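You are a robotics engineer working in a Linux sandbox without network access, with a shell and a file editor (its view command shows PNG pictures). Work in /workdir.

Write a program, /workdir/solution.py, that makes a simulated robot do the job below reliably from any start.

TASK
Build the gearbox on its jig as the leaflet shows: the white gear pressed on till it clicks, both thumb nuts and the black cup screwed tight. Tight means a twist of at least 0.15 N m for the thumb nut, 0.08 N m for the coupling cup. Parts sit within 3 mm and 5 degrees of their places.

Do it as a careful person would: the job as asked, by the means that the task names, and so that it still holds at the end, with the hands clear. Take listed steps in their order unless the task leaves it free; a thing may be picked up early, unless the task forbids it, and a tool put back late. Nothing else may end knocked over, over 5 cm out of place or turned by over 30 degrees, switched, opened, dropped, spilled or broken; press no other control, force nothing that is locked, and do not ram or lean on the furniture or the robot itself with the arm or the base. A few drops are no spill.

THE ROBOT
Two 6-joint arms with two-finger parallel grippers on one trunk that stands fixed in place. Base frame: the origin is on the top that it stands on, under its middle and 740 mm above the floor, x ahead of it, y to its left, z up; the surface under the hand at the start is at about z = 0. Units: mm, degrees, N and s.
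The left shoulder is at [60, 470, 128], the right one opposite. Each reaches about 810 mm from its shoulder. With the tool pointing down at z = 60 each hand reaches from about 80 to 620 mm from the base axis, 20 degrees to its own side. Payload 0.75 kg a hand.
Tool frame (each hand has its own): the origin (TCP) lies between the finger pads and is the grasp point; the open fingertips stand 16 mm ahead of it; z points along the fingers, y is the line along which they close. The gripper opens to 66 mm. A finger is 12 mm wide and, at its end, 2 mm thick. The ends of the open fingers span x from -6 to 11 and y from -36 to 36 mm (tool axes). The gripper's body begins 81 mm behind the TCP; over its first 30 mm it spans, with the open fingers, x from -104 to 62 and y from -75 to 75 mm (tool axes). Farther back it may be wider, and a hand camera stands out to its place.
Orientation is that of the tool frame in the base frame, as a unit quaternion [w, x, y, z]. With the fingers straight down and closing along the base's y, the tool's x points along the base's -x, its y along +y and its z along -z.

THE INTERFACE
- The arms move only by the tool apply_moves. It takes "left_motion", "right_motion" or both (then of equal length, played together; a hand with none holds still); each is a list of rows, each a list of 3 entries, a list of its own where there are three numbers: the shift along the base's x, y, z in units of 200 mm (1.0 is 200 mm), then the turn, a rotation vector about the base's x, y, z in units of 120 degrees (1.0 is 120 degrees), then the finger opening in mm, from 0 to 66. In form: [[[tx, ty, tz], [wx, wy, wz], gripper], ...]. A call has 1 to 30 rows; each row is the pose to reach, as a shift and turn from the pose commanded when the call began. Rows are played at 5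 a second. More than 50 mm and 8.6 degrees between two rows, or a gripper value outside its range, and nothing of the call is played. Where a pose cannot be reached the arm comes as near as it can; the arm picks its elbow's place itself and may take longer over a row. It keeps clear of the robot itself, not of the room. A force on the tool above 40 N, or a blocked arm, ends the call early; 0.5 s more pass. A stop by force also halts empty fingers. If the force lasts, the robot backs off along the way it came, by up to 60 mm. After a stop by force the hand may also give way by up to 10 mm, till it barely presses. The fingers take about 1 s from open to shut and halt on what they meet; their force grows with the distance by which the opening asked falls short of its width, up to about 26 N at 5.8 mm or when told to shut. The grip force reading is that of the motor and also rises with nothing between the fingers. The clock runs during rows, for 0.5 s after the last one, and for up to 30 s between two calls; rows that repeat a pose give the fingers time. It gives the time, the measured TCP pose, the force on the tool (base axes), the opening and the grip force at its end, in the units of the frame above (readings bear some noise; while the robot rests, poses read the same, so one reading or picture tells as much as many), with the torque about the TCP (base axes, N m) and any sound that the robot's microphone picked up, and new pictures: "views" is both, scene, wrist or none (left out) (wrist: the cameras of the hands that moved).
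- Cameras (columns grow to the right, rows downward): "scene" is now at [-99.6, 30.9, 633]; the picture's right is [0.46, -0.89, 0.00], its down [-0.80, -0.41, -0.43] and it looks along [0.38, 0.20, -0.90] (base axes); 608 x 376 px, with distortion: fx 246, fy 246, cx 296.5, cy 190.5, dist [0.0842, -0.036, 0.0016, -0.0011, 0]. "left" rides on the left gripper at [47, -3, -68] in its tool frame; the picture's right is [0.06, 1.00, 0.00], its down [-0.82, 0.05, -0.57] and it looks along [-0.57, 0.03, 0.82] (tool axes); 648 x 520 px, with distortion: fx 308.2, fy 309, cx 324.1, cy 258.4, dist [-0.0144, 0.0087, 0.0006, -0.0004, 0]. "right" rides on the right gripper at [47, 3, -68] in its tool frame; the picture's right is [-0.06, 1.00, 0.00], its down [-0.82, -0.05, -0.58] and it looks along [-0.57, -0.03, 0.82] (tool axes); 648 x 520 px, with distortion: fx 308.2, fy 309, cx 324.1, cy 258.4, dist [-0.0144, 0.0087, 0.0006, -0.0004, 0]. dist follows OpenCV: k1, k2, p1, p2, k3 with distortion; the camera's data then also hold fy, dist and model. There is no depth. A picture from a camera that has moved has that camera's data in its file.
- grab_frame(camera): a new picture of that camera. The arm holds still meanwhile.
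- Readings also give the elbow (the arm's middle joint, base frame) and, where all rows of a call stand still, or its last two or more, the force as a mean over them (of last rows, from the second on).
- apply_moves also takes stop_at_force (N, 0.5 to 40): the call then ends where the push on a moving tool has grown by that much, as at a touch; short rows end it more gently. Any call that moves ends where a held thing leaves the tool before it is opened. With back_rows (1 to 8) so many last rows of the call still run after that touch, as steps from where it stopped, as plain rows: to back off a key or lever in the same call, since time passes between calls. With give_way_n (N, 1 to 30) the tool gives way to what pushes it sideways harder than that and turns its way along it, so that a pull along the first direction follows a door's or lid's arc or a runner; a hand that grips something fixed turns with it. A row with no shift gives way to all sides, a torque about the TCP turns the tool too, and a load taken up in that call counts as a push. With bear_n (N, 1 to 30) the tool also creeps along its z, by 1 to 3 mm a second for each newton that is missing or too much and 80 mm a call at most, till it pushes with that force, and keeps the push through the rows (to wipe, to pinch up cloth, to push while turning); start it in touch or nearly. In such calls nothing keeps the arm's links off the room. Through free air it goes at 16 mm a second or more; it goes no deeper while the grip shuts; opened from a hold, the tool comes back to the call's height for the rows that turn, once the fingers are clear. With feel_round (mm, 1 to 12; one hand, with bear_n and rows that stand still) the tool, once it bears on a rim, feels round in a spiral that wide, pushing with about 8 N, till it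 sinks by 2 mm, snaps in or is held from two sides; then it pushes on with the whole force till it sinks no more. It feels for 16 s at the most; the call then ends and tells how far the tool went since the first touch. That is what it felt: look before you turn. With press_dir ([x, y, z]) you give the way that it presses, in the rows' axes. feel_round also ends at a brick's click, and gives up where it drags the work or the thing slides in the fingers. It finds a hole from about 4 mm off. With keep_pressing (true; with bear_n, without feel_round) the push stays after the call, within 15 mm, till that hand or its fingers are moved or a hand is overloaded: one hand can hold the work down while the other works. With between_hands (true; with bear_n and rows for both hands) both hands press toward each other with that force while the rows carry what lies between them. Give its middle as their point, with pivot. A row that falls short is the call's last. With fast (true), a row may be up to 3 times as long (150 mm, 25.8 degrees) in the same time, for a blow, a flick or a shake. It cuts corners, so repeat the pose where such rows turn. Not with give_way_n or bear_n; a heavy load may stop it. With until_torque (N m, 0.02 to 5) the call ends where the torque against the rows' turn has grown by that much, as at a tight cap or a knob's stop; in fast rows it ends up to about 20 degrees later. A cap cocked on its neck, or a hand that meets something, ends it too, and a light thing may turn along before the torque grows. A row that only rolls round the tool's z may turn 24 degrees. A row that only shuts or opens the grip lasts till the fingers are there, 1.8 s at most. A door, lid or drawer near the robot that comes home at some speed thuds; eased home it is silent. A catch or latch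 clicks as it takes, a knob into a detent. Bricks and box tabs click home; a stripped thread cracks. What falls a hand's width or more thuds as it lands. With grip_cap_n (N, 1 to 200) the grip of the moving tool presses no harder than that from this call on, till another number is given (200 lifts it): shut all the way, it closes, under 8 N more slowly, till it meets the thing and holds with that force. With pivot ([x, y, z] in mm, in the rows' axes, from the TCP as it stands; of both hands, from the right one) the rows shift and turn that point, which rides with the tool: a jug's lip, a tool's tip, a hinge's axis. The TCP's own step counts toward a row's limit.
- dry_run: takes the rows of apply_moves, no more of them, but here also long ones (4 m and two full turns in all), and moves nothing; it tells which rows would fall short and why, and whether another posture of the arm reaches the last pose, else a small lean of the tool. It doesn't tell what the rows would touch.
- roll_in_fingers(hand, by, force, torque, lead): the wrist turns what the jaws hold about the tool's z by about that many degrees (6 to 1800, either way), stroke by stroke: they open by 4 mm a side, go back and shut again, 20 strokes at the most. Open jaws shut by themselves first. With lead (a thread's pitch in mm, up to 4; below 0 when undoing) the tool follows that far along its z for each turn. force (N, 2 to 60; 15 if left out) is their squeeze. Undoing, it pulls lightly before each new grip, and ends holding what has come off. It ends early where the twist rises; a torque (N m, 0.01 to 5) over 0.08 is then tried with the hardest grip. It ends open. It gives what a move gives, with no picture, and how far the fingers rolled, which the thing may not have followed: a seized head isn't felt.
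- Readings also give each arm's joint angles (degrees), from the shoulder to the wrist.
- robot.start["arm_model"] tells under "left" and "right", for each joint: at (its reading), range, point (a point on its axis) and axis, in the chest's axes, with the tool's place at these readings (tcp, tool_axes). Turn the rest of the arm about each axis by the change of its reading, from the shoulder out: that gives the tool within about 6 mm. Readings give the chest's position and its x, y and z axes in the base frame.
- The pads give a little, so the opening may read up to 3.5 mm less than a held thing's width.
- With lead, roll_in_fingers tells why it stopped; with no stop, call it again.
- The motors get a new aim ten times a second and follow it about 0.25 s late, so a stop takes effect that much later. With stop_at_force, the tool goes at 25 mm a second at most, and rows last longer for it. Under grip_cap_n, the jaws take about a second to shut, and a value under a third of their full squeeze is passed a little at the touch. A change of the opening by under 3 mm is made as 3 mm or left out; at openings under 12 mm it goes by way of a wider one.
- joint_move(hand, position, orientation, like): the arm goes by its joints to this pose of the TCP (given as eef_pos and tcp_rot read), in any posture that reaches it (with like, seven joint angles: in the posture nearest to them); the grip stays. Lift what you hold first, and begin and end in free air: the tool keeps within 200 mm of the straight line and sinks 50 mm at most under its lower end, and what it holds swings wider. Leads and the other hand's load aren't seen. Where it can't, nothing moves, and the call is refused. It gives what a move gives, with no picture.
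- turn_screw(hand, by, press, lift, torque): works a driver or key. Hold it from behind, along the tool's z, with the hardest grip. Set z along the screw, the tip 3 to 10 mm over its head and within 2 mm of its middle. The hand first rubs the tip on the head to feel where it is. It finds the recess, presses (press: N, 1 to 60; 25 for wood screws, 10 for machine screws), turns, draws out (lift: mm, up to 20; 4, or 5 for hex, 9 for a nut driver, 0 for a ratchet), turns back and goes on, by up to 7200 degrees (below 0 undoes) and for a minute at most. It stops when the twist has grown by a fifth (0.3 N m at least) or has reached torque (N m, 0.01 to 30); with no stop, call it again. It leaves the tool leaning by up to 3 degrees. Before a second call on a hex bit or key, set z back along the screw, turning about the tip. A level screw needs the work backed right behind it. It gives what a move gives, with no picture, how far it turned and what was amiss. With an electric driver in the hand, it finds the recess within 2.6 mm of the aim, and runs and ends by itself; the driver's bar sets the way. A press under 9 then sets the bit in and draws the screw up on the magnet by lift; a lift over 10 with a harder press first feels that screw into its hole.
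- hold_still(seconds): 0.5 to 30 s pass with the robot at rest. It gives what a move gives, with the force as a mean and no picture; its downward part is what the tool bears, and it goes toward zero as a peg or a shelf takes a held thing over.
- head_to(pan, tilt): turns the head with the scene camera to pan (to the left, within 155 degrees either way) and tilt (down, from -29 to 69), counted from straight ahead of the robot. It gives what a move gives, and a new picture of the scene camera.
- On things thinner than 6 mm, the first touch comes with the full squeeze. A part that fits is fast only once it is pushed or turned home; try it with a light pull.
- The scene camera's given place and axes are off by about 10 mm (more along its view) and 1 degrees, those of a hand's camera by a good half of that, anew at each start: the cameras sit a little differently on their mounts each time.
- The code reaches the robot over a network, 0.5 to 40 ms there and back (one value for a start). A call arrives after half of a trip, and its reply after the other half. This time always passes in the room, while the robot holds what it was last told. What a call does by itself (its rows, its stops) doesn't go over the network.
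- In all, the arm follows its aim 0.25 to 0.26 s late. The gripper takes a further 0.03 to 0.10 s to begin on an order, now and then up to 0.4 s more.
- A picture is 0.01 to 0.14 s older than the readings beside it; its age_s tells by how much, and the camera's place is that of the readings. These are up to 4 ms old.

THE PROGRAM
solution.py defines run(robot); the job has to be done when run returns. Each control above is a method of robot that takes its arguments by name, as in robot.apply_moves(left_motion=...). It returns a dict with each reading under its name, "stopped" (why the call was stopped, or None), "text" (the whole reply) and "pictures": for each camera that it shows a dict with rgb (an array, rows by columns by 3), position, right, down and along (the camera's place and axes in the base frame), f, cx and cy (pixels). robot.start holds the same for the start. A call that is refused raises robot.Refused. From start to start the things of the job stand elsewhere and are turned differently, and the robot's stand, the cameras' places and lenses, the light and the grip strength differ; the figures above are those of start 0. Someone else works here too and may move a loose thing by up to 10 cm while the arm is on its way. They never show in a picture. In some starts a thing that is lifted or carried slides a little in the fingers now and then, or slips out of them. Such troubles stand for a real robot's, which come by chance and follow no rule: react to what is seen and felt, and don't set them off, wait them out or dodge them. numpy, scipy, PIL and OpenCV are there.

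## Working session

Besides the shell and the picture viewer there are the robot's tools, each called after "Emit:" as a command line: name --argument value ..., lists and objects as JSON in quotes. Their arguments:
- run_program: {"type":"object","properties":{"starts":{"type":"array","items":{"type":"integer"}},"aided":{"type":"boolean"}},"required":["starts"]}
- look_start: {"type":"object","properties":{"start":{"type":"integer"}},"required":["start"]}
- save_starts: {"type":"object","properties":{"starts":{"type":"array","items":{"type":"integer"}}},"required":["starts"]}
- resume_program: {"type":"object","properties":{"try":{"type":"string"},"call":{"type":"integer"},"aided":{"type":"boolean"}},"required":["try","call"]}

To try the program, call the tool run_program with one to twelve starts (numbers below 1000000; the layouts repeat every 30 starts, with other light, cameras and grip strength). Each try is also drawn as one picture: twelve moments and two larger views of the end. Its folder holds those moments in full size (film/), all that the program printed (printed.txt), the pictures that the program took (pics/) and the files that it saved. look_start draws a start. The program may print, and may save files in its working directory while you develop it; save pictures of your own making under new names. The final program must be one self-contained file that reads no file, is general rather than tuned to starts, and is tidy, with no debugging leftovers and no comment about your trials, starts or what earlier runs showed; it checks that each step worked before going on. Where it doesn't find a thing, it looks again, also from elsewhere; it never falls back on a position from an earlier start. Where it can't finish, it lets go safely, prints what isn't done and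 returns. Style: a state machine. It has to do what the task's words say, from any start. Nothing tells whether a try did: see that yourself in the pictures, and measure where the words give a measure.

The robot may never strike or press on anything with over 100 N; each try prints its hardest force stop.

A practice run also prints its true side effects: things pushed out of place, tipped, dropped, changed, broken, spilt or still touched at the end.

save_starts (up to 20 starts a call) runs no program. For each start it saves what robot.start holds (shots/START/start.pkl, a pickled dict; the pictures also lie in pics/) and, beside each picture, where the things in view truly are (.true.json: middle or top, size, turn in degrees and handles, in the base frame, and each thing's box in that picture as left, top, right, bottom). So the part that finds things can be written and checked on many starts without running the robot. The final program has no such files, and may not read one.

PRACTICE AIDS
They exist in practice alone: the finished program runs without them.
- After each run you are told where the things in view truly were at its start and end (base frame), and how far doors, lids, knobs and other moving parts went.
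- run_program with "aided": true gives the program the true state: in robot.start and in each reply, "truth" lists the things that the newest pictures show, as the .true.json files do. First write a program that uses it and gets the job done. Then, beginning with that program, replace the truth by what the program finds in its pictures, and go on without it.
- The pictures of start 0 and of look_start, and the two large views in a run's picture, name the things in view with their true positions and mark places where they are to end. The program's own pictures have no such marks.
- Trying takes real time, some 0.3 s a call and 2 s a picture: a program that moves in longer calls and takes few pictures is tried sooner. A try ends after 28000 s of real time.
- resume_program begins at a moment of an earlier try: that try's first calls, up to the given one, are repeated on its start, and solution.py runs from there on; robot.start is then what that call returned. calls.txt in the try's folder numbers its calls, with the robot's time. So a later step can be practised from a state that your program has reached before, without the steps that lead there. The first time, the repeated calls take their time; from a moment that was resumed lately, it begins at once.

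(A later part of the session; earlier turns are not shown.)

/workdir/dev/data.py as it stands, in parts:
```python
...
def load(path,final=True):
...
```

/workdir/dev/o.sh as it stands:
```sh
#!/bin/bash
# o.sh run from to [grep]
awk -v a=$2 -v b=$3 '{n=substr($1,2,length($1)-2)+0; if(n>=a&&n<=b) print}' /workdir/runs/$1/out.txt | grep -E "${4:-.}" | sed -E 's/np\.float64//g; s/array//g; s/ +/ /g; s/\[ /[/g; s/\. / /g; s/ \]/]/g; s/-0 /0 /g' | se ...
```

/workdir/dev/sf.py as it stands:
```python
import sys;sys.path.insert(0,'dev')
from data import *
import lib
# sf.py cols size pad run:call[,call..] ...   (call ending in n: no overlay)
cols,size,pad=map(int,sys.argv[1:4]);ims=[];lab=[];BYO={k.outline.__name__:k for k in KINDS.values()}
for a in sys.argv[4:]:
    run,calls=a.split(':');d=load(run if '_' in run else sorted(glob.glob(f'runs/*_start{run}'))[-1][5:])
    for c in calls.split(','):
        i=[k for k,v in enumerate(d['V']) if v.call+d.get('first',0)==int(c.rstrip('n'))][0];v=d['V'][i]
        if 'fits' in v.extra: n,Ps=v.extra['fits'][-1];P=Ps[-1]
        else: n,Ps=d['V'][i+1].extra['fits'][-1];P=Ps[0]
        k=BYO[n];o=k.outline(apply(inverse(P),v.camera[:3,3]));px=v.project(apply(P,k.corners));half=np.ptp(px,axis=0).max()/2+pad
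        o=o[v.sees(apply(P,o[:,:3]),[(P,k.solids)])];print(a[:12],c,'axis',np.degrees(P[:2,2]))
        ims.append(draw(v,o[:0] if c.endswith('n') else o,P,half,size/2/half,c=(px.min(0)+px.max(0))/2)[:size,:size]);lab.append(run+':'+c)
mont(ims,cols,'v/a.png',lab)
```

```bash
cd /workdir && python dev/sf.py 4 330 25 9:135,144,147,153 23:143,156,161,187 >/dev/null; for s in 0 2 5 7 8 10 13 14 21 24; do dev/o.sh 029_start$s 0 2000 | awk '/pick input shaft/{f=1} /pick bridge/{f=0} f' | grep -E "held|close" | head -3 | cut -c1-110; done
```

```text
[141] close [[-0.4 -0.4 0  -0.1 0.1 0] 0.87] [412 444 43.] 0 1.0 | err [-0.4 0.2 -0.1] tilt 0 [5.0 81.0] 
[150] held 8.5 [0 0 -0.3 0.1 0.1] 0.84 [411 444 63.] 0 1.0 | err [-0.7 0.5 0.5] tilt 0 [24.0 100.0] 
[153] held 8.5 [0 0 -0.3 0 -0.3] 0.74 [336 241 71.] 0 1.0 | err [-0.3 1.1 0.9] tilt 0 [32.0 108.0] 
[144] close [[0  0.2 -0.2 -0.1 -0.1 -0] 0.95] [412 343 43.] 0 1.0 | err [-0.6 0.4 -0.3] tilt 0 [5.0 81.0] 
[157] held 8.5 [0 0.3 -0.2 -0.4 0] 0.93 [413 342 62.] 0 1.0 | err [-0.6 0.5 -0.1] tilt 0 [24.0 100.0] 
[160] held 8.5 [0 0 -0.2 0 -0.2] 0.76 [337 139 69.] 0 1.0 | err [-0.4 -0.2 0.5] tilt 0 [31.0 107.0] 
[142] close [[-0.5 0.1 -0.1 -0.1 0  0] 0.85] [411 449 43.] 0 1.0 | err [-0.3 0.3 -0.1] tilt 0 [5.0 81.0] 
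[150] held 8.5 [0.2 0.4 -0.3 -0.3 -0.2] 0.85 [411 449 63.] 0 1.0 | err [-0.6 0.2 0.6] tilt 0 [24.0 100.0] 
[153] held 8.5 [0 -0.1 -0.3 0.1 -0.2] 0.7 [337 244 71.] 0 1.0 | err [-0.2 0.7 0.5] tilt 0 [32.0 108.0] 
[139] close [[-0.9 -1.1 -0.1 0.1 0.1 0] 0.82] [407 445 43.] 0 1.0 | err [-0.6 0 -0.1] tilt 0 [5.0 81.0] 
[147] held 8.6 [0 -0.4 -0.3 0.6 -0] 0.83 [407 445 62.] 1 1.0 | err [-0.6 0.2 0.2] tilt 1 [24.0 100.0] 
[150] held 8.6 [0 0.1 -0.2 -0.1 -0] 0.76 [332 241 69.] 0 1.0 | err [-0.1 0.4 1.1] tilt 0 [30.0 107.0] 
[152] close [[-0.7 0.5 0  0  0.2 -0] 0.82] [404 448 43.] 0 1.0 | err [-1.7 0.2 -0.1] tilt 0 [5.0 81.0] 
[162] held 8.5 [-0.2 -0.3 0.1 0.1 -0.5] 0.81 [405 448 63.] 0 1.0 | err [-1.3 0.3 0.6] tilt 0 [24.0 100.0] 
[165] held 8.5 [0 0 -0.3 0 -0.1] 0.64 [331 244 70.] 0 1.0 | err [-0.4 0.9 0.8] tilt 0 [31.0 107.0] 
[148] close [[0.1 0  -0.1 0.2 0.1 0] 0.8] [407 434 43.] 0 1.0 | err [-0.1 0.3 -0.2] tilt 0 [5.0 81.0] 
[160] held 8.4 [-0.4 -0.4 0.1 0.7 -0.1] 0.8 [408 433 62.] 1 1.0 | err [-0.3 0.3 0.2] tilt 1 [24.0 100.0] 
[163] held 8.4 [0 0.1 -0.3 -0.2 -0.2] 0.73 [328 231 69.] 0 1.0 | err [0.3 1.1 1] tilt 0 [30.0 107.0] 
[140] close [[0  -0.5 -0.1 -0.2 0.1 -0] 0.88] [417 354 43.] 0 1.0 | err [-1.1 0.9 -0.2] tilt 0 [5.0 81.0] 
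[151] held 8.6 [-0.1 -0.5 0.2 0.4 -0.4] 0.77 [417 354 61.] 1 1.0 | err [-1.2 1.1 0.2] tilt 0 [23.0 99.0] 
[155] held 8.6 [0 0.1 0.2 -0.2 0.3] 0.65 [346 149 70.] 0 1.0 | err [-0.3 1 1.4] tilt 1 [31.0 108.0] 
[131] close [[-0.6 0.6 -0.1 0  0  0] 0.78] [415 491 43.] 0 1.0 | err [-2.6 0.6 -0.2] tilt 0 [5.0 81.0] 
[139] held 8.5 [0.2 -0.4 -0.1 0.3 0.1] 0.8 [415 491 62.] 0 1.0 | err [-2.3 0.6 -0.3] tilt 0 [24.0 100.0] 
[142] held 8.5 [0 0.2 -0.4 -0.2 -0.3] 0.65 [339 287 71.] 0 1.0 | err [0 0.4 0.2] tilt 0 [33.0 109.0] 
[140] close [[-0.4 0.2 0.1 0.1 -0.1 0] 0.84] [408 387 43.] 0 1.0 | err [0.2 0.1 -0.1] tilt 0 [5.0 81.0] 
[149] held 8.6 [0.1 0.2 -0.6 -0.2 0.3] 0.91 [407 387 62.] 0 1.0 | err [1 0.3 0.9] tilt 0 [23.0 99.0] 
[152] held 8.6 [-0.1 0 -0.2 0 -0.3] 0.69 [328 184 69.] 0 1.0 | err [0.4 -0.1 0.1] tilt 0 [31.0 107.0] 
[143] close [[0.1 0.3 0.1 0  0  0] 0.78] [352 344 43.] 0 1.0 | err [0 -0.2 0] tilt 0 [5.0 81.0] 
[153] held 8.4 [-0.2 -0.1 -0.5 0.3 -0.2] 0.73 [352 345 63.] 1 1.0 | err [-0.4 0.6 0.7] tilt 1 [24.0 100.0] 
[157] held 8.6 [9.5 -1.4 -0.4 0.2 7.9] 0.46 [275 144 70.] 8 1.0 | err [-1.4 3.7 0] tilt 1 [32.0 108.0] 
```

View /workdir/v/a.png

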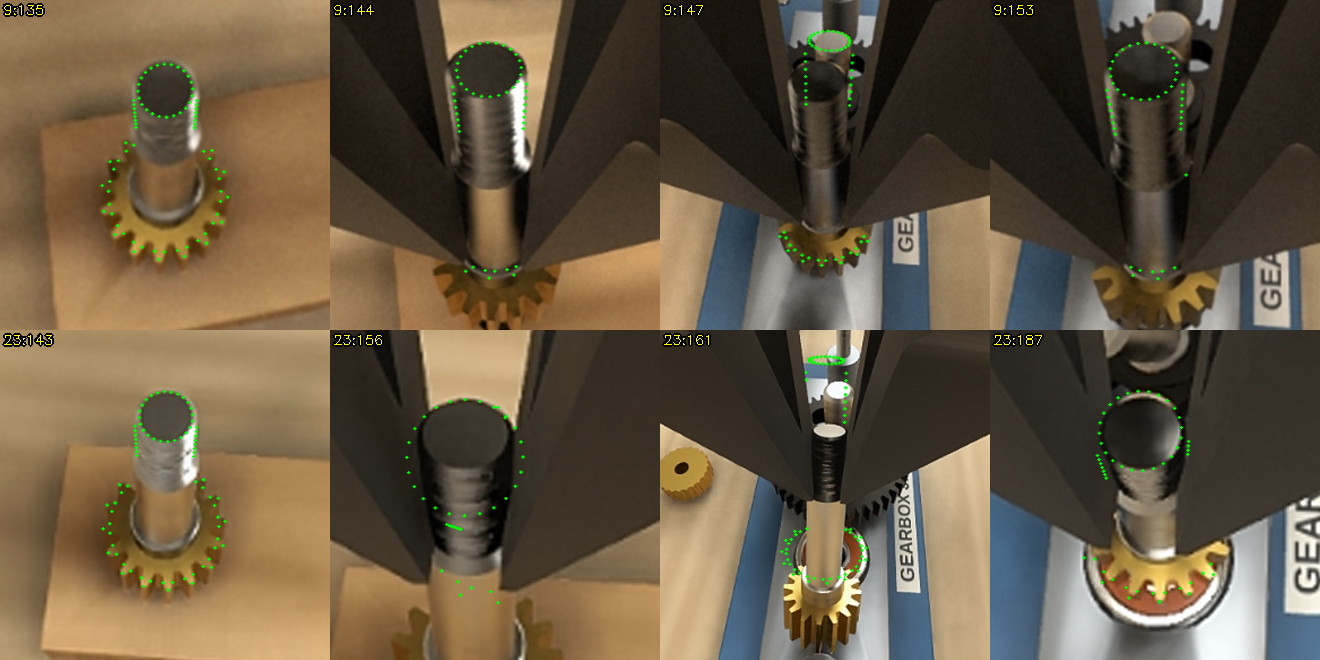

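```bash
cd /workdir && python dev/sf.py 3 430 22 9:184n,194n,198n >/dev/null; for s in 9 23; do dev/o.sh 029_start$s 0 2000 | awk '/pick input shaft/{f=1} f' | grep -cE "held"; done; python - <<'E'
import pickle
d=pickle.load(open('/workdir/runs/029_start9/log.pkl','rb'))
for v in d['views']:
    if v['call'] in(184,198,205): print([t for t in v['truth'] if t['name']=='input shaft'])
E
```

```text
45
39
[{'name': 'input shaft', 'centre': [498.0, 212.0, 8.0], 'size': [19.0, 19.0, 76.0], 'yaw': -62.0, 'tilt': 97, 'foot_top_z': [-7.0, 24.0]}]
[{'name': 'input shaft', 'centre': [337.0, 193.0, 76.0], 'size': [19.0, 19.0, 76.0], 'yaw': -22.0, 'tilt': 1, 'foot_top_z': [38.0, 115.0]}]
[{'name': 'input shaft', 'centre': [334.0, 193.0, 70.0], 'size': [19.0, 19.0, 76.0], 'yaw': -21.0, 'tilt': 8, 'foot_top_z': [30.0, 109.0]}]
```

View /workdir/v/a.png

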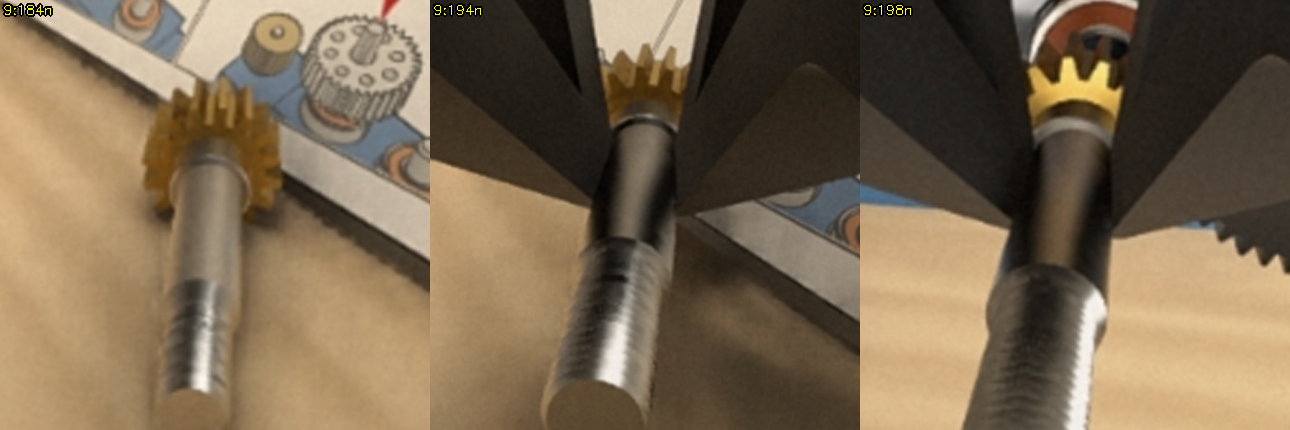

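```bash
cd /workdir && wc -l src/*.py && cat src/60_job.py
```

```text
  144 src/10_geometry.py
  275 src/20_vision.py
   55 src/30_jig.py
  148 src/35_parts.py
  144 src/37_find.py
  275 src/40_arm.py
   82 src/50_plan.py
  582 src/60_job.py
 1705 total
# ---------------------------------------------------------------- the job

class Step:
    """A part and its seat on the jig.

    Each gate is a height over the seat at which the part meets a hole or a pin, with the height
    under which it has surely gone through. A threaded part has a pitch and a torque.
    """

    def __init__(self, name, kind, y, z, gates, pitch=0.0, torque=0.0):
        self.name, self.kind, self.seat = name, kind, pose((0, y, z))
        self.gates, self.pitch, self.torque = gates, pitch, torque


STEPS = [
    Step("lower output bearing", BEARING, OUTPUT_Y, 16, [(4, 2.7)]),
    Step("lower input bearing", BEARING, INPUT_Y, 16, [(4, 2.7)]),
    Step("output shaft", OUTPUT_SHAFT, OUTPUT_Y, 13, [(11, 4)]),
    Step("input shaft", INPUT_SHAFT, INPUT_Y, 13, [(12.5, 4)]),
    Step("bridge", BRIDGE, np.mean(POSTS_Y), 46, [(43, 39), (22.3, 13)]),
    Step("first thumb nut", NUT, POSTS_Y[0], 54, [(14.3, 10)], pitch=1.0, torque=0.2),
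    Step("second thumb nut", NUT, POSTS_Y[1], 54, [(14.3, 10)], pitch=1.0, torque=0.2),
    Step("upper output bearing", BEARING, OUTPUT_Y, 54, [(16, 11), (4, 2.7)]),
    Step("upper input bearing", BEARING, INPUT_Y, 54, [(35, 31), (19, 14), (4, 2.7)]),
    Step("spacer", SPACER, INPUT_Y, 62, [(27, 23), (11, 5)]),
    Step("white gear", GEAR, INPUT_Y, 70, [(19, 7)]),
    Step("black cup", CUP, INPUT_Y, 79, [(10, 7.5)], pitch=1.25, torque=0.12),
]
BENCH = ((0, 620), (-320, 700))
PARKED = {"left": pose((300, 540, 260), pointing_down(-30)),
          "right": pose((330, -470, 260), pointing_down(30))}
# Views of the bench: place, yaw and pitch of the tool.
BENCH_VIEWS = {
    "left": [((380, 470, 280), 70, 0), ((430, 530, 280), 0, -10), ((400, 330, 280), 0, -10),
             ((400, 140, 250), -35, 0), ((330, 190, 300), -90, 0), ((210, 150, 280), -130, 0),
             ((240, 370, 280), -170, 0), ((350, 610, 300), -90, -5), ((330, 400, 310), -90, 0)],
    "right": [((420, -310, 290), 45, 0), ((330, -330, 280), 90, 0), ((190, -240, 280), 130, 0),
              ((290, -110, 280), 90, 10), ((400, -180, 250), 45, 0), ((300, -130, 280), -50, -5)]}
# Views of the jig: the tool's yaw, the bearing and size of its lean, and the least distance.
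JIG_VIEWS = {
    "left": [(-170, 0, 0, 215), (-130, -100, 16, 225), (-90, -40, -13, 240), (-90, -90, 8, 200),
             (-40, -85, -14, 215), (0, -30, 16, 210), (40, 40, -5, 220)],
    "right": [(70, 70, 28, 400), (130, 95, 42, 320), (10, 45, 42, 320), (-40, 80, 45, 260),
              (-70, 85, 42, 240)]}


class Job:
    """The state machine. Each state is a method that returns the next, or None at the end."""

    def __init__(self, robot):
        self.robot = robot
        self.left, self.right = Arm(robot, "left"), Arm(robot, "right")
        self.arm = self.right
        self.jig, self.surveyed = None, False
        self.steps, self.loose, self.fitted, self.stands = list(STEPS), [], [], []
        self.part, self.held, self.fastened = None, None, False
        self.visits = Counter()

    def run(self):
        state = self.survey
        while state and self.visits[state] < 12:
            self.visits[state] += 1
            note(self, state)  #DBG
            try:
                state = state()
            except (Setback, self.robot.Refused) as setback:
                print(f"{self.step.name}: {setback}")
                say("SETBACK", setback)  #DBG
                state = self.recover
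        self.finish()

    # ---- what is known

    @property
    def step(self):
        return self.steps[0]

    @property
    def seat(self):
        return self.jig @ self.step.seat

    def things(self):
        """Everything on the bench but the part that is being worked on."""
        return [(self.jig, JIG_SOLIDS), *self.stands,
                *(part.body for part in self.fitted + self.loose if part is not self.part)]

    def obstacles(self, spot):
        """What a hand at this spot has to keep clear of."""
        near = [body for body in self.things() if norm(body[0][:2, 3] - spot[:2]) < 260]
        return [*near, *ROBOT_BODIES, back_wall(max(self.jig[0, 3] + 155, spot[0] + 22))]

    def at_hand(self, kind):
        return [part for part in self.loose if part.kind is kind]

    def take_stock(self, views, area):
        """Replaces what is known of the loose parts in an area by what these views show."""
        hiding = [(self.jig, JIG_SOLIDS), *(part.body for part in self.fitted), *ROBOT_BODIES]
        self.loose = [part for part in self.loose if not inside(area, part.spot)
                      or len(nearest_views(part.spot, views, hiding)) < 4]
        for kind, needed in Counter(step.kind for step in self.steps).items():
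            missing = needed - len(self.at_hand(kind))
            if missing:
                self.loose += find_parts(kind, missing, views, area, hiding, self.loose + self.fitted,
                                         thorough=self.surveyed and kind is self.step.kind)
        self.stands = self.stands or [(pose((*part.spot[:2], 0), self.jig[:3, :3]), STAND_SOLIDS)
                                      for part in self.at_hand(INPUT_SHAFT)]
        for part in self.loose: say(" have", *versus(self, part))  #DBG

    def look_at_jig(self):
        """A view whose pose is corrected by where it shows the jig."""
        view, part = self.arm.look(), self.part
        bodies = [other.body for other in self.fitted]
        bodies.append(part.body if self.held is None else (view.tool @ self.held, part.kind.solids))
        spread, reaches = np.array([0.7, 0.7, 0.4, 0.15, 0.15, 0.2]), (3, 2, 1.5)
        if self.arm is self.right:
            spread, reaches = 4 * spread, (6, 4, *reaches)
        fit = Fit([view], jig_outline, nudged(self.jig), spread, reaches, None, JIG_SOLIDS, bodies)
        if fit.support > 0.45:
            view.correction = self.jig @ inverse(fit.pose)
        say(" jig", fit.x, fit.support, fit.share)  #DBG
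        return view

    def check_hold(self, view):
        """Makes sure that the part is between the fingers and sees how it lies there."""
        kind, pads = self.part.kind, view.tool @ pose((PAD_X, 0, TIP - 4))
        if not kind.width - 4 < self.arm.gap < kind.width + 3:
            raise Setback(f"the fingers stand at {self.arm.gap} mm")

        def swung(angle, slide):
            guess = pads @ pose(slide * UP, turn((0, angle, 0))) @ inverse(pads) @ view.tool
            return fit_part([view], kind, guess @ self.held, (4, 1, 0.5), (1, 7, 2), pads)

        fit = swung(0, 0)
        if fit.support < SURE:
            other = best_of(swung(angle, slide) for angle in range(-36, 37, 12) for slide in (0, 4))
            fit = other if other.support > fit.support + 0.1 else fit
        say(" held", self.arm.gap, gap_between(self.held, inverse(view.tool) @ fit.pose)[:5].round(1), fit.support, *versus(self, Part(kind, fit.pose))); keep(fit)  #DBG
        if fit.support > LIKELY:
            self.held = inverse(view.tool) @ fit.pose

    # ---- moving about

    def use(self, arm):
        """Lets this arm have the bench."""
        if arm is not self.arm:
            self.travel(PARKED[self.arm.side])
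            self.arm = arm

    def travel(self, goal, opening=None):
        """Goes to the goal over everything on the way, and no higher with a part in hand."""
        arm = self.arm
        points, bodies = hand_points(arm.opening), [] if self.jig is None else self.things()
        if self.held is not None:
            points = np.vstack([hand_points(arm.gap), apply(self.held, self.part.kind.corners)])
        elif self.part:
            bodies.append(self.part.body)

        def clear(tool, least_lift):
            outside = apply(tool, points)
            lift = (skyline(outside, bodies, 25) + 18 - outside[:, 2]).max()
            return shifted(tool, max(lift, least_lift) * UP)

        way = arm.way(arm.tool, goal, 25)
        lifted = [clear(tool, 0 if self.held is None else -60) for tool in way[:-1]]
        arm.move(clear(arm.tool, 0), *lifted, clear(goal, 0), goal, opening=opening)

    def look_from(self, tool):
        self.travel(tool, OPEN)
        return self.arm.look()

    def look_over_bench(self, arm, turned):
        self.use(arm)
        tools = [pose(place, pitched(yaw + turned, pitch))
                 for place, yaw, pitch in BENCH_VIEWS[arm.side]]
        return [self.look_from(tool) for tool in tools if arm.reaches(tool)]

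    def look_round(self, spot, turned):
        """Views of a spot from four sides, by the nearer arm."""
        arm = min((self.left, self.right),
                  key=lambda arm: norm(spot - SHOULDERS[arm.side]) - 100 * (arm is self.arm))
        self.use(arm)
        bearing, obstacles, views = heading(spot - SHOULDERS[arm.side]), self.obstacles(spot), []
        for yaw in bearing + turned + np.array([-135, -45, 45, 135]):
            for lean in (0, 15, -15, 30, -30):
                tool = viewpoint(arm, spot, pointing_down(yaw, lean_toward(bearing, lean)), 270)
                if awkwardness(arm, tool, OPEN, obstacles) < 5:
                    views.append(self.look_from(tool))
                    break
        return views

    def calibrate(self, views):
        """Finds the errors of the arm in use from more views of the jig; gives the jig's pose."""
        arm, first = self.arm, find_jig(views)
        if first is None:
            raise Setback("the jig isn't in view")
        calibration = Calibration(arm, flat_pose(*first.pose[:2, 3], heading(first.pose[:3, 0])))
        calibration.add_fingers(views)
        calibration.add_sight(first)
        for yaw, bearing, lean, least in JIG_VIEWS[arm.side]:
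            axes = pointing_down(yaw, lean_toward(bearing, lean))
            for distance in range(least, 500, 20):
                tool = viewpoint(arm, apply(calibration.jig, BASE_TOP * UP), axes, distance)
                if arm.reaches(tool):
                    views.append(self.look_from(tool))
                    calibration.add_jig(views[-1])
                    break
        calibration.add_fingers(views)
        say(" cal", len(calibration.sights), calibration.fingers is not None, np.median(abs(calibration.misses(calibration.x))), calibration.x)  #DBG
        if len(calibration.sights) < 4:
            raise Setback("the jig isn't seen clearly")
        return calibration.jig

    # ---- taking and leaving

    def poised(self, grasp, margin):
        """The grasp drawn back until the fingertips are that far from the part."""
        nearest = apply(inverse(grasp) @ self.part.pose, self.part.kind.corners)[:, 2].min()
        return grasp @ pose((nearest - TIP - margin) * UP)

    def grasps(self, part):
        """Costs and (part, arm, tool axes, opening) of the ways to take a part."""
        self.part, kind = part, part.kind
        obstacles = [*self.obstacles(part.spot), part.body]
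        for axes in grasp_axes(part):
            tool = grasp_pose(part, axes)
            slant = slant_of(inverse(tool) @ part.pose)
            for arm in (self.left, self.right):
                detour = 15 * (arm is self.right or slant > kind.slant)
                detour += 0.15 * slant + max(0.0, slant - STEEPEST)
                for opening in (kind.width + 16, kind.width + 8):
                    cost = awkwardness(arm, tool, opening, obstacles) + detour
                    yield cost, (part, arm, axes, opening)

    def look_closely(self):
        """Tells whether the part is where it was, and places it more exactly."""
        view, part = self.arm.look(), self.part
        turned = 6 if part.kind is BRIDGE or not upright(part.pose) else 0.1
        fits = [fit_part([view], part.kind, part.pose @ flat_pose(0, 0, spin), (8, 8, 0.5),
                         (0.5, 0.5, turned), bodies=self.things())
                for spin in ((0, 180) if part.kind is BRIDGE else [0])]
        fit = max(fits, key=lambda fit: fit.support + 0.08 * (fit is fits[0]))
        say(" close", [(f.x[:6].round(1), round(f.support, 2)) for f in fits], *versus(self, Part(part.kind, fit.pose))); keep(fit)  #DBG
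        if fit.support > LIKELY:
            part.pose = fit.pose
        return fit.support > LIKELY

    def grasp(self, axes, opening):
        """Closes the fingers on the part, coming from just above it."""
        arm, part = self.arm, self.part
        grasp = grasp_pose(part, axes)
        above = self.poised(grasp, 5)
        arm.move(above, opening=opening, rest=2)
        arm.settle(above, 2.0, tries=3)
        if norm(above[:3, 3] - grasp[:3, 3]) > 12:
            arm.move(grasp @ pose(-3 * UP), step=8)
        arm.settle(grasp, 0.9, tries=6)
        if norm(gap_between(grasp, arm.tool)[:3]) > 3:
            raise Setback("the fingers don't get down beside the part")
        say(" grasp", gap_between(grasp, arm.tool)[:3])  #DBG
        arm.grip(0)
        self.held = inverse(arm.tool) @ part.pose
        self.held[1, 3] = 0
        self.loose.remove(part)

    def let_go(self):
        arm = self.arm
        self.part.pose, self.held = arm.tool @ self.held, None
        arm.grip(self.part.kind.width + 8)
        arm.move(self.poised(arm.tool, 8), step=8)

    def seating(self):
        """Costs and yaws of the ways for the left hand to fit the part as it is held."""
        kind, obstacles = self.step.kind, self.obstacles(self.seat[:3, 3])
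        for yaw in range(-180, 180, 30):
            tool = carrying(kind, self.held, shifted(self.seat, 5 * UP), yaw)
            yield awkwardness(self.left, tool, kind.width + 8, obstacles) - tool[1, 0], yaw

    def carry_on(self):
        """The state for the part in hand: to its seat if it fits as it is held."""
        fits = (self.arm is self.left and slant_of(self.held) <= self.step.kind.slant
                and min(self.seating())[0] < np.inf)
        return self.fit if fits else self.set_down

    def hold_gear(self):
        """Keeps the input shaft from turning, with the right hand on the white gear."""
        arm, gear = self.right, apply(self.seat, -3.5 * UP)
        stretch = (gear - apply(arm.base, SHOULDERS["right"]))[:2]

        def toward(short, pitch=70):
            """The hand comes from the side as far as its reach allows, to keep the wrist bent."""
            bearing = heading(stretch) + np.interp(norm(stretch) - short, (720, 800), (20, 4))
            axes = pointing_down(bearing + 180, lean_toward(bearing, pitch))
            return pose(gear - short * direction(bearing) - axes @ (4, 0, TIP), axes)

        self.travel(shifted(self.left.tool, (0, 60, 40)))
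        self.arm = arm
        try:
            self.travel(shifted(toward(80, 60), 90 * UP), OPEN)
            arm.move(shifted(toward(40), 25 * UP), step=10)
            gear = apply(inverse(self.look_at_jig().correction), gear)
            arm.settle(shifted(toward(25), 3 * UP), 2, tries=3)
            short = next((mm for mm in range(12) if arm.joints_for(toward(mm))[1] < 69), 12)
            arm.settle(toward(short + 6), 2, tries=2)
            arm.settle(toward(short), 1.5, tries=5)
            arm.grip(0, 15)
            say(" hold", short, gap_between(toward(short), arm.tool), arm.joints, arm.gap)  #DBG
        finally:
            self.arm = self.left
        if not GEAR.width - 7 < arm.gap < GEAR.width + 3:
            raise Setback("the right hand has missed the gear")

    def free_gear(self):
        arm = self.right
        if self.arm is self.left and norm(arm.tool[:3, 3] - self.jig[:3, 3]) < 250:
            arm.grip(OPEN)
            back = arm.tool @ pose(-35 * UP)
            arm.move(shifted(back, 10 * UP), step=10)
            arm.move(shifted(back @ pose(-40 * UP), 70 * UP), PARKED["right"])

    # ---- the states

    def survey(self):
        """Measures both arms against the jig and finds the parts."""
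        self.right.base = np.eye(4)
        seen = []
        for arm in (self.left, self.right):
            views = self.look_over_bench(arm, 10 * (self.visits[self.survey] - 1))
            jig = self.calibrate(views)
            self.jig = jig if arm is self.left else self.jig
            arm.base = self.jig @ inverse(jig)
            seen += views
        self.use(self.left)
        self.take_stock(seen, BENCH)
        self.surveyed = True
        return self.pick

    def search(self):
        """Looks round the spot where the part was last, and then over the whole bench."""
        turned = (0, 20, -20)[(self.visits[self.search] - 1) % 3]
        if self.part:
            self.loose = [part for part in self.loose if part is not self.part]
            spot = self.part.spot * (1, 1, 0)
            views = self.look_round(spot, turned)
            self.part = None
            if views:
                self.take_stock(views, [(value - 160, value + 160) for value in spot[:2]])
        if not self.at_hand(self.step.kind):
            self.visits["bench"] += 1
            if self.visits["bench"] > 3:
                print(f"{self.step.name}: not found")
                return None
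            views = self.look_over_bench(self.right, turned) + self.look_over_bench(self.left, turned)
            self.take_stock(views + self.look_round(self.jig[:3, 3], turned), BENCH)
        return self.pick

    def pick(self):
        """Takes a part for this step after a close look; one that lies on something goes first."""
        parts = self.at_hand(self.step.kind)
        if not parts:
            return self.search
        highest = max(part.spot[2] for part in parts)
        options = [(cost + 60 * max(0.0, SURE - part.support), grasp) for part in parts
                   if part.spot[2] > highest - 3 for cost, grasp in self.grasps(part)]
        self.part, arm, axes, opening = cheapest(options, "no hand gets at the part")
        self.use(arm)
        say(" plan", arm.side, arm.stance(grasp_pose(self.part, axes)).round(), opening, *versus(self, self.part))  #DBG
        self.travel(self.poised(grasp_pose(self.part, axes), 25), OPEN)
        if not self.look_closely():
            print(f"{self.step.name}: the part isn't where it was")
            return self.search
        self.grasp(min(grasp_axes(self.part), key=lambda other: norm(other - axes)), opening)
        arm.move(shifted(arm.tool, 20 * UP), step=8)
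        self.check_hold(arm.look())
        return self.carry_on()

    def set_down(self):
        """Lays the held part on a free spot, as upright as it can, for the left hand to take."""
        arm, kind, held = self.arm, self.part.kind, self.held
        spots = grid(np.arange(170, 400, 15), np.arange(-60, 500, 15), [6])
        room = distances(spots, self.things() + ROBOT_BODIES).clip(None, kind.radius + 45)
        strain = sum(abs(norm(spots - SHOULDERS[side], axis=1) - 400).clip(120)
                     for side in (arm.side, "left"))
        merit = room - 0.5 * strain - 0.05 * norm(spots - arm.tool[:3, 3], axis=1)
        pitch = min(range(-STEEPEST, STEEPEST + 1),
                    key=lambda pitch: tilt_of(pitched(0, pitch) @ held[:3, :3]))
        edges = np.linspace(kind.corners, np.roll(kind.corners, 2, 0), 9).reshape(-1, 3)
        outside = np.vstack([apply(held, kind.corners), hand_points(kind.width)])
        options = []
        for rank, spot in enumerate(spots[np.argsort(-merit)[:12]]):
            obstacles = self.obstacles(spot)
            for yaw in range(0, 360, 15):
                tool = pose(spot, pitched(yaw, pitch))
                tool = shifted(tool, (0.7 - apply(tool, outside)[:, 2].min()) * UP)
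                crowding = max(0.0, 25 - distances(apply(tool @ held, edges), obstacles).min())
                cost = awkwardness(arm, tool, kind.width + 16, obstacles)
                options.append((cost + 0.5 * crowding + 0.2 * rank, tool))
        tool = cheapest(options, "there is no room to lay the part down")
        say(" down", arm.stance(tool), tool[:3, 3], tilt_of(tool @ held))  #DBG
        self.travel(shifted(tool, 8 * UP))
        arm.settle(shifted(tool, 4 * UP), 1.5, tries=3)
        arm.dip(apply(arm.tool, TIP * UP)[2] - apply(tool, TIP * UP)[2])
        self.let_go()
        if not upright(self.part.pose):
            return self.search
        self.part.pose = kind.resting(self.part.spot, heading(self.part.pose[:3, 0]))
        self.loose.append(self.part)
        return self.pick

    def fit(self):
        """Carries the part over its seat, feels it through each gate and lets go."""
        arm, step, seat = self.left, self.step, self.seat
        yaw = cheapest(self.seating(), "the hand doesn't get at the seat")
        widening = 0.4 * min(self.visits[self.fit] - 1, 3)

        def over(height):
            return carrying(step.kind, self.held, shifted(seat, height * UP), yaw)

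        def foot():
            return (arm.tool @ self.held)[:3, 3]

        def height():
            return foot()[2] - seat[2, 3]

        def feel(aim, reach, rows):
            arm.scribble(aim, self.held[:3, 3], reach, rows)
            say(" scr ", gap_between(seat, arm.tool @ self.held)[:3], arm.force)  #DBG
            if step.kind in (INPUT_SHAFT, OUTPUT_SHAFT):
                self.check_hold(arm.look())
                if tilt_of(arm.tool @ self.held) > 7:
                    raise Setback("the shaft has swung in the fingers")

        self.travel(over(step.gates[0][0] + 10))
        arm.settle(over(step.gates[0][0] + 7), 2.0, tries=3)
        view = self.look_at_jig()
        self.check_hold(view)
        if tilt_of(view.tool @ self.held) > 8:
            return self.carry_on()
        seat = inverse(view.correction) @ seat
        for entry, through in step.gates:
            if height() > entry + 2:
                twist = 0.3 if step.kind is BRIDGE else 2
                arm.settle(over(entry + 2.5), 0.7, self.held[:3, 3], twist, tries=5)
                say(" over", entry, gap_between(seat, arm.tool @ self.held)[:3])  #DBG
                arm.dip(3.5)
                say(" dip ", gap_between(seat, arm.tool @ self.held)[:3], arm.force)  #DBG
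            for reach in (1.0, 1.6, 2.2, 2.8):
                if height() > max(through, entry - 3):
                    feel(seat[:3, 3], reach + widening, 20)
            for _ in range(4):
                if through < height() < entry - 3:
                    feel(foot(), 0, 12)
            if height() > through + 1:
                raise Setback("the part doesn't go down")
        self.let_go()
        return self.check

    def check(self):
        """Sees from two sides whether the part sits in its place."""
        arm, step, seat, kind = self.left, self.step, self.seat, self.step.kind
        axes = pointing_down(arm.stance(arm.tool)[3])
        arm.move(pose(seat[:3, 3] + (kind.height + 60) * UP, axes), opening=OPEN)
        views = [self.look_at_jig()]
        self.travel(viewpoint(arm, seat[:3, 3], pitched(-20, 20), 175))
        views.append(self.look_at_jig())
        fit = best_of(fit_part(views, kind, shifted(seat, lift * UP), (2, 2, 3), (5, 5, 0.5),
                               bodies=self.things())
                      for lift in np.arange(0, step.gates[0][0] + 2, 2.5))
        offset, tilt = (fit.pose - seat)[:3, 3], tilt_of(fit.pose)
        aside, high = norm(offset[:2]), offset[2]
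        say(" check", offset, tilt, fit.support, *versus(self, Part(kind, fit.pose))); keep(fit)  #DBG
        if fit.support < 0.57:
            print(f"{step.name}: the part isn't at its seat")
            return self.search
        self.part.pose = fit.pose
        in_line = aside < 2 and tilt < 9 and high < step.gates[-1][1] + 2
        home = in_line and high < 1.4 and (tilt < 3 or kind not in (BEARING, BRIDGE))
        if home and (self.fastened or not (step.pitch or kind is GEAR)):
            return self.advance
        if in_line and step.pitch:
            return self.screw
        if in_line and kind in (GEAR, BEARING) and (self.fastened or self.visits["presses"] < 2):
            return self.press
        print(f"{step.name}: {high:.1f} mm high, {aside:.1f} mm aside, {tilt:.0f} degrees askew")
        self.visits["presses"] = 0
        self.loose.append(self.part)
        return self.pick

    def advance(self):
        """Counts the step as done."""
        self.fitted.append(Part(self.step.kind, self.seat))
        self.steps.pop(0)
        self.part, self.fastened, self.left.heard = None, False, ""
        self.visits.clear()
        return self.pick if self.steps else None

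    def press(self):
        """Pushes the part home with the fingertips: a bearing lightly, the gear till it clicks."""
        arm, kind, tips = self.left, self.step.kind, (4, 0, TIP)

        def over(height):
            axes = pointing_down(-90)
            return pose(apply(self.seat, (kind.height + height) * UP) - axes @ tips, axes)

        self.visits["presses"] += 1
        self.travel(over(14), 20)
        arm.settle(over(6), 0.8, tips, 3)
        for force in (8, 14, 20, 24, 28, 32) if kind is GEAR else (5, 10):
            if "snap" not in arm.heard:
                arm.bear(over(1.5), force, tips)
                say(" press", force, gap_between(over(0), arm.tool), arm.force, arm.heard)  #DBG
        arm.bear(over(3), 0, tips, rows=3)
        arm.move(over(25), step=10)
        self.fastened = "snap" in arm.heard
        return self.check

    def screw(self):
        """Turns the part down its thread, stroke by stroke, till it twice withstands the torque."""
        arm, step, kind = self.left, self.step, self.step.kind
        height = self.part.pose[2, 3] - self.seat[2, 3]
        axes = pointing_down(heading(self.seat[:3, 3] - SHOULDERS["left"]) + 155)

        def wound_back(height):
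            tips = apply(self.seat, (max(height, 0) + kind.tips_at) * UP)
            return pose(tips - axes @ (PAD_X, 0, TIP), axes)

        if kind is CUP:
            self.hold_gear()
        self.travel(wound_back(height + kind.height), kind.width + 12)
        arm.settle(wound_back(height + kind.height), 2, twist=5, tries=3)
        stops = 0
        for _ in range(14):
            arm.settle(wound_back(height), 1.4, twist=5, tries=4)
            arm.grip(0, 20 if kind is CUP else 200)
            if not kind.width - 4 < arm.gap < kind.width + 3:
                raise Setback("the fingers have missed the part")
            start = arm.joints[5]
            arm.twist(155 - start, step.pitch, until_torque=step.torque)
            turned = arm.joints[5] - start
            height -= step.pitch * turned / 360
            stops = 0 if not arm.reply["stopped"] else stops + 1 if turned < 90 else 1
            say(" stroke", turned, height, arm.gap, apply(inverse(self.seat) @ arm.tool, (PAD_X, 0, TIP)), arm.reply["left_moment"][2], arm.force, bool(arm.reply["stopped"]), arm.heard, arm.reply["right_finger_gap"])  #DBG
            arm.grip(kind.width + 7)
            if stops == 2:
                break
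            arm.twist(-155 - arm.joints[5])
        arm.move(shifted(arm.tool, 45 * UP), step=8)
        self.free_gear()
        self.fastened = stops == 2
        return self.check

    def recover(self):
        """Backs off after a setback and goes on from what is still in hand."""
        arm = self.arm
        if self.held is not None and not -4 < arm.gap - self.part.kind.width < 3:
            self.part.pose, self.held = self.part.kind.resting(arm.tool[:3, 3]), None
        if self.held is None:
            arm.grip(min(max(arm.opening, arm.gap + 8), OPEN))
        arm.move(shifted(arm.tool, 30 * UP), step=8)
        if not self.surveyed:
            return self.survey
        if self.held is not None:
            return self.carry_on()
        self.free_gear()
        at_seat = (arm is self.left and self.part and self.part not in self.loose
                   and norm((self.part.pose - self.seat)[:2, 3]) < 15)
        return self.check if at_seat else self.search

    def finish(self):
        """Lays down what is still held, takes the hands clear and tells what is left."""
        endings = [self.set_down] * (self.held is not None) + [self.free_gear] * self.surveyed
        for ending in [*endings, lambda: self.travel(PARKED[self.arm.side])]:
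            try:
                ending()
            except (Setback, self.robot.Refused) as setback:
                print(setback)
        left = ", ".join(step.name for step in self.steps)
        print(f"Not done: {left}" if left else "The gearbox is built.")


def run(robot):
    return debug(robot)  #DBG
    Job(robot).run()
```

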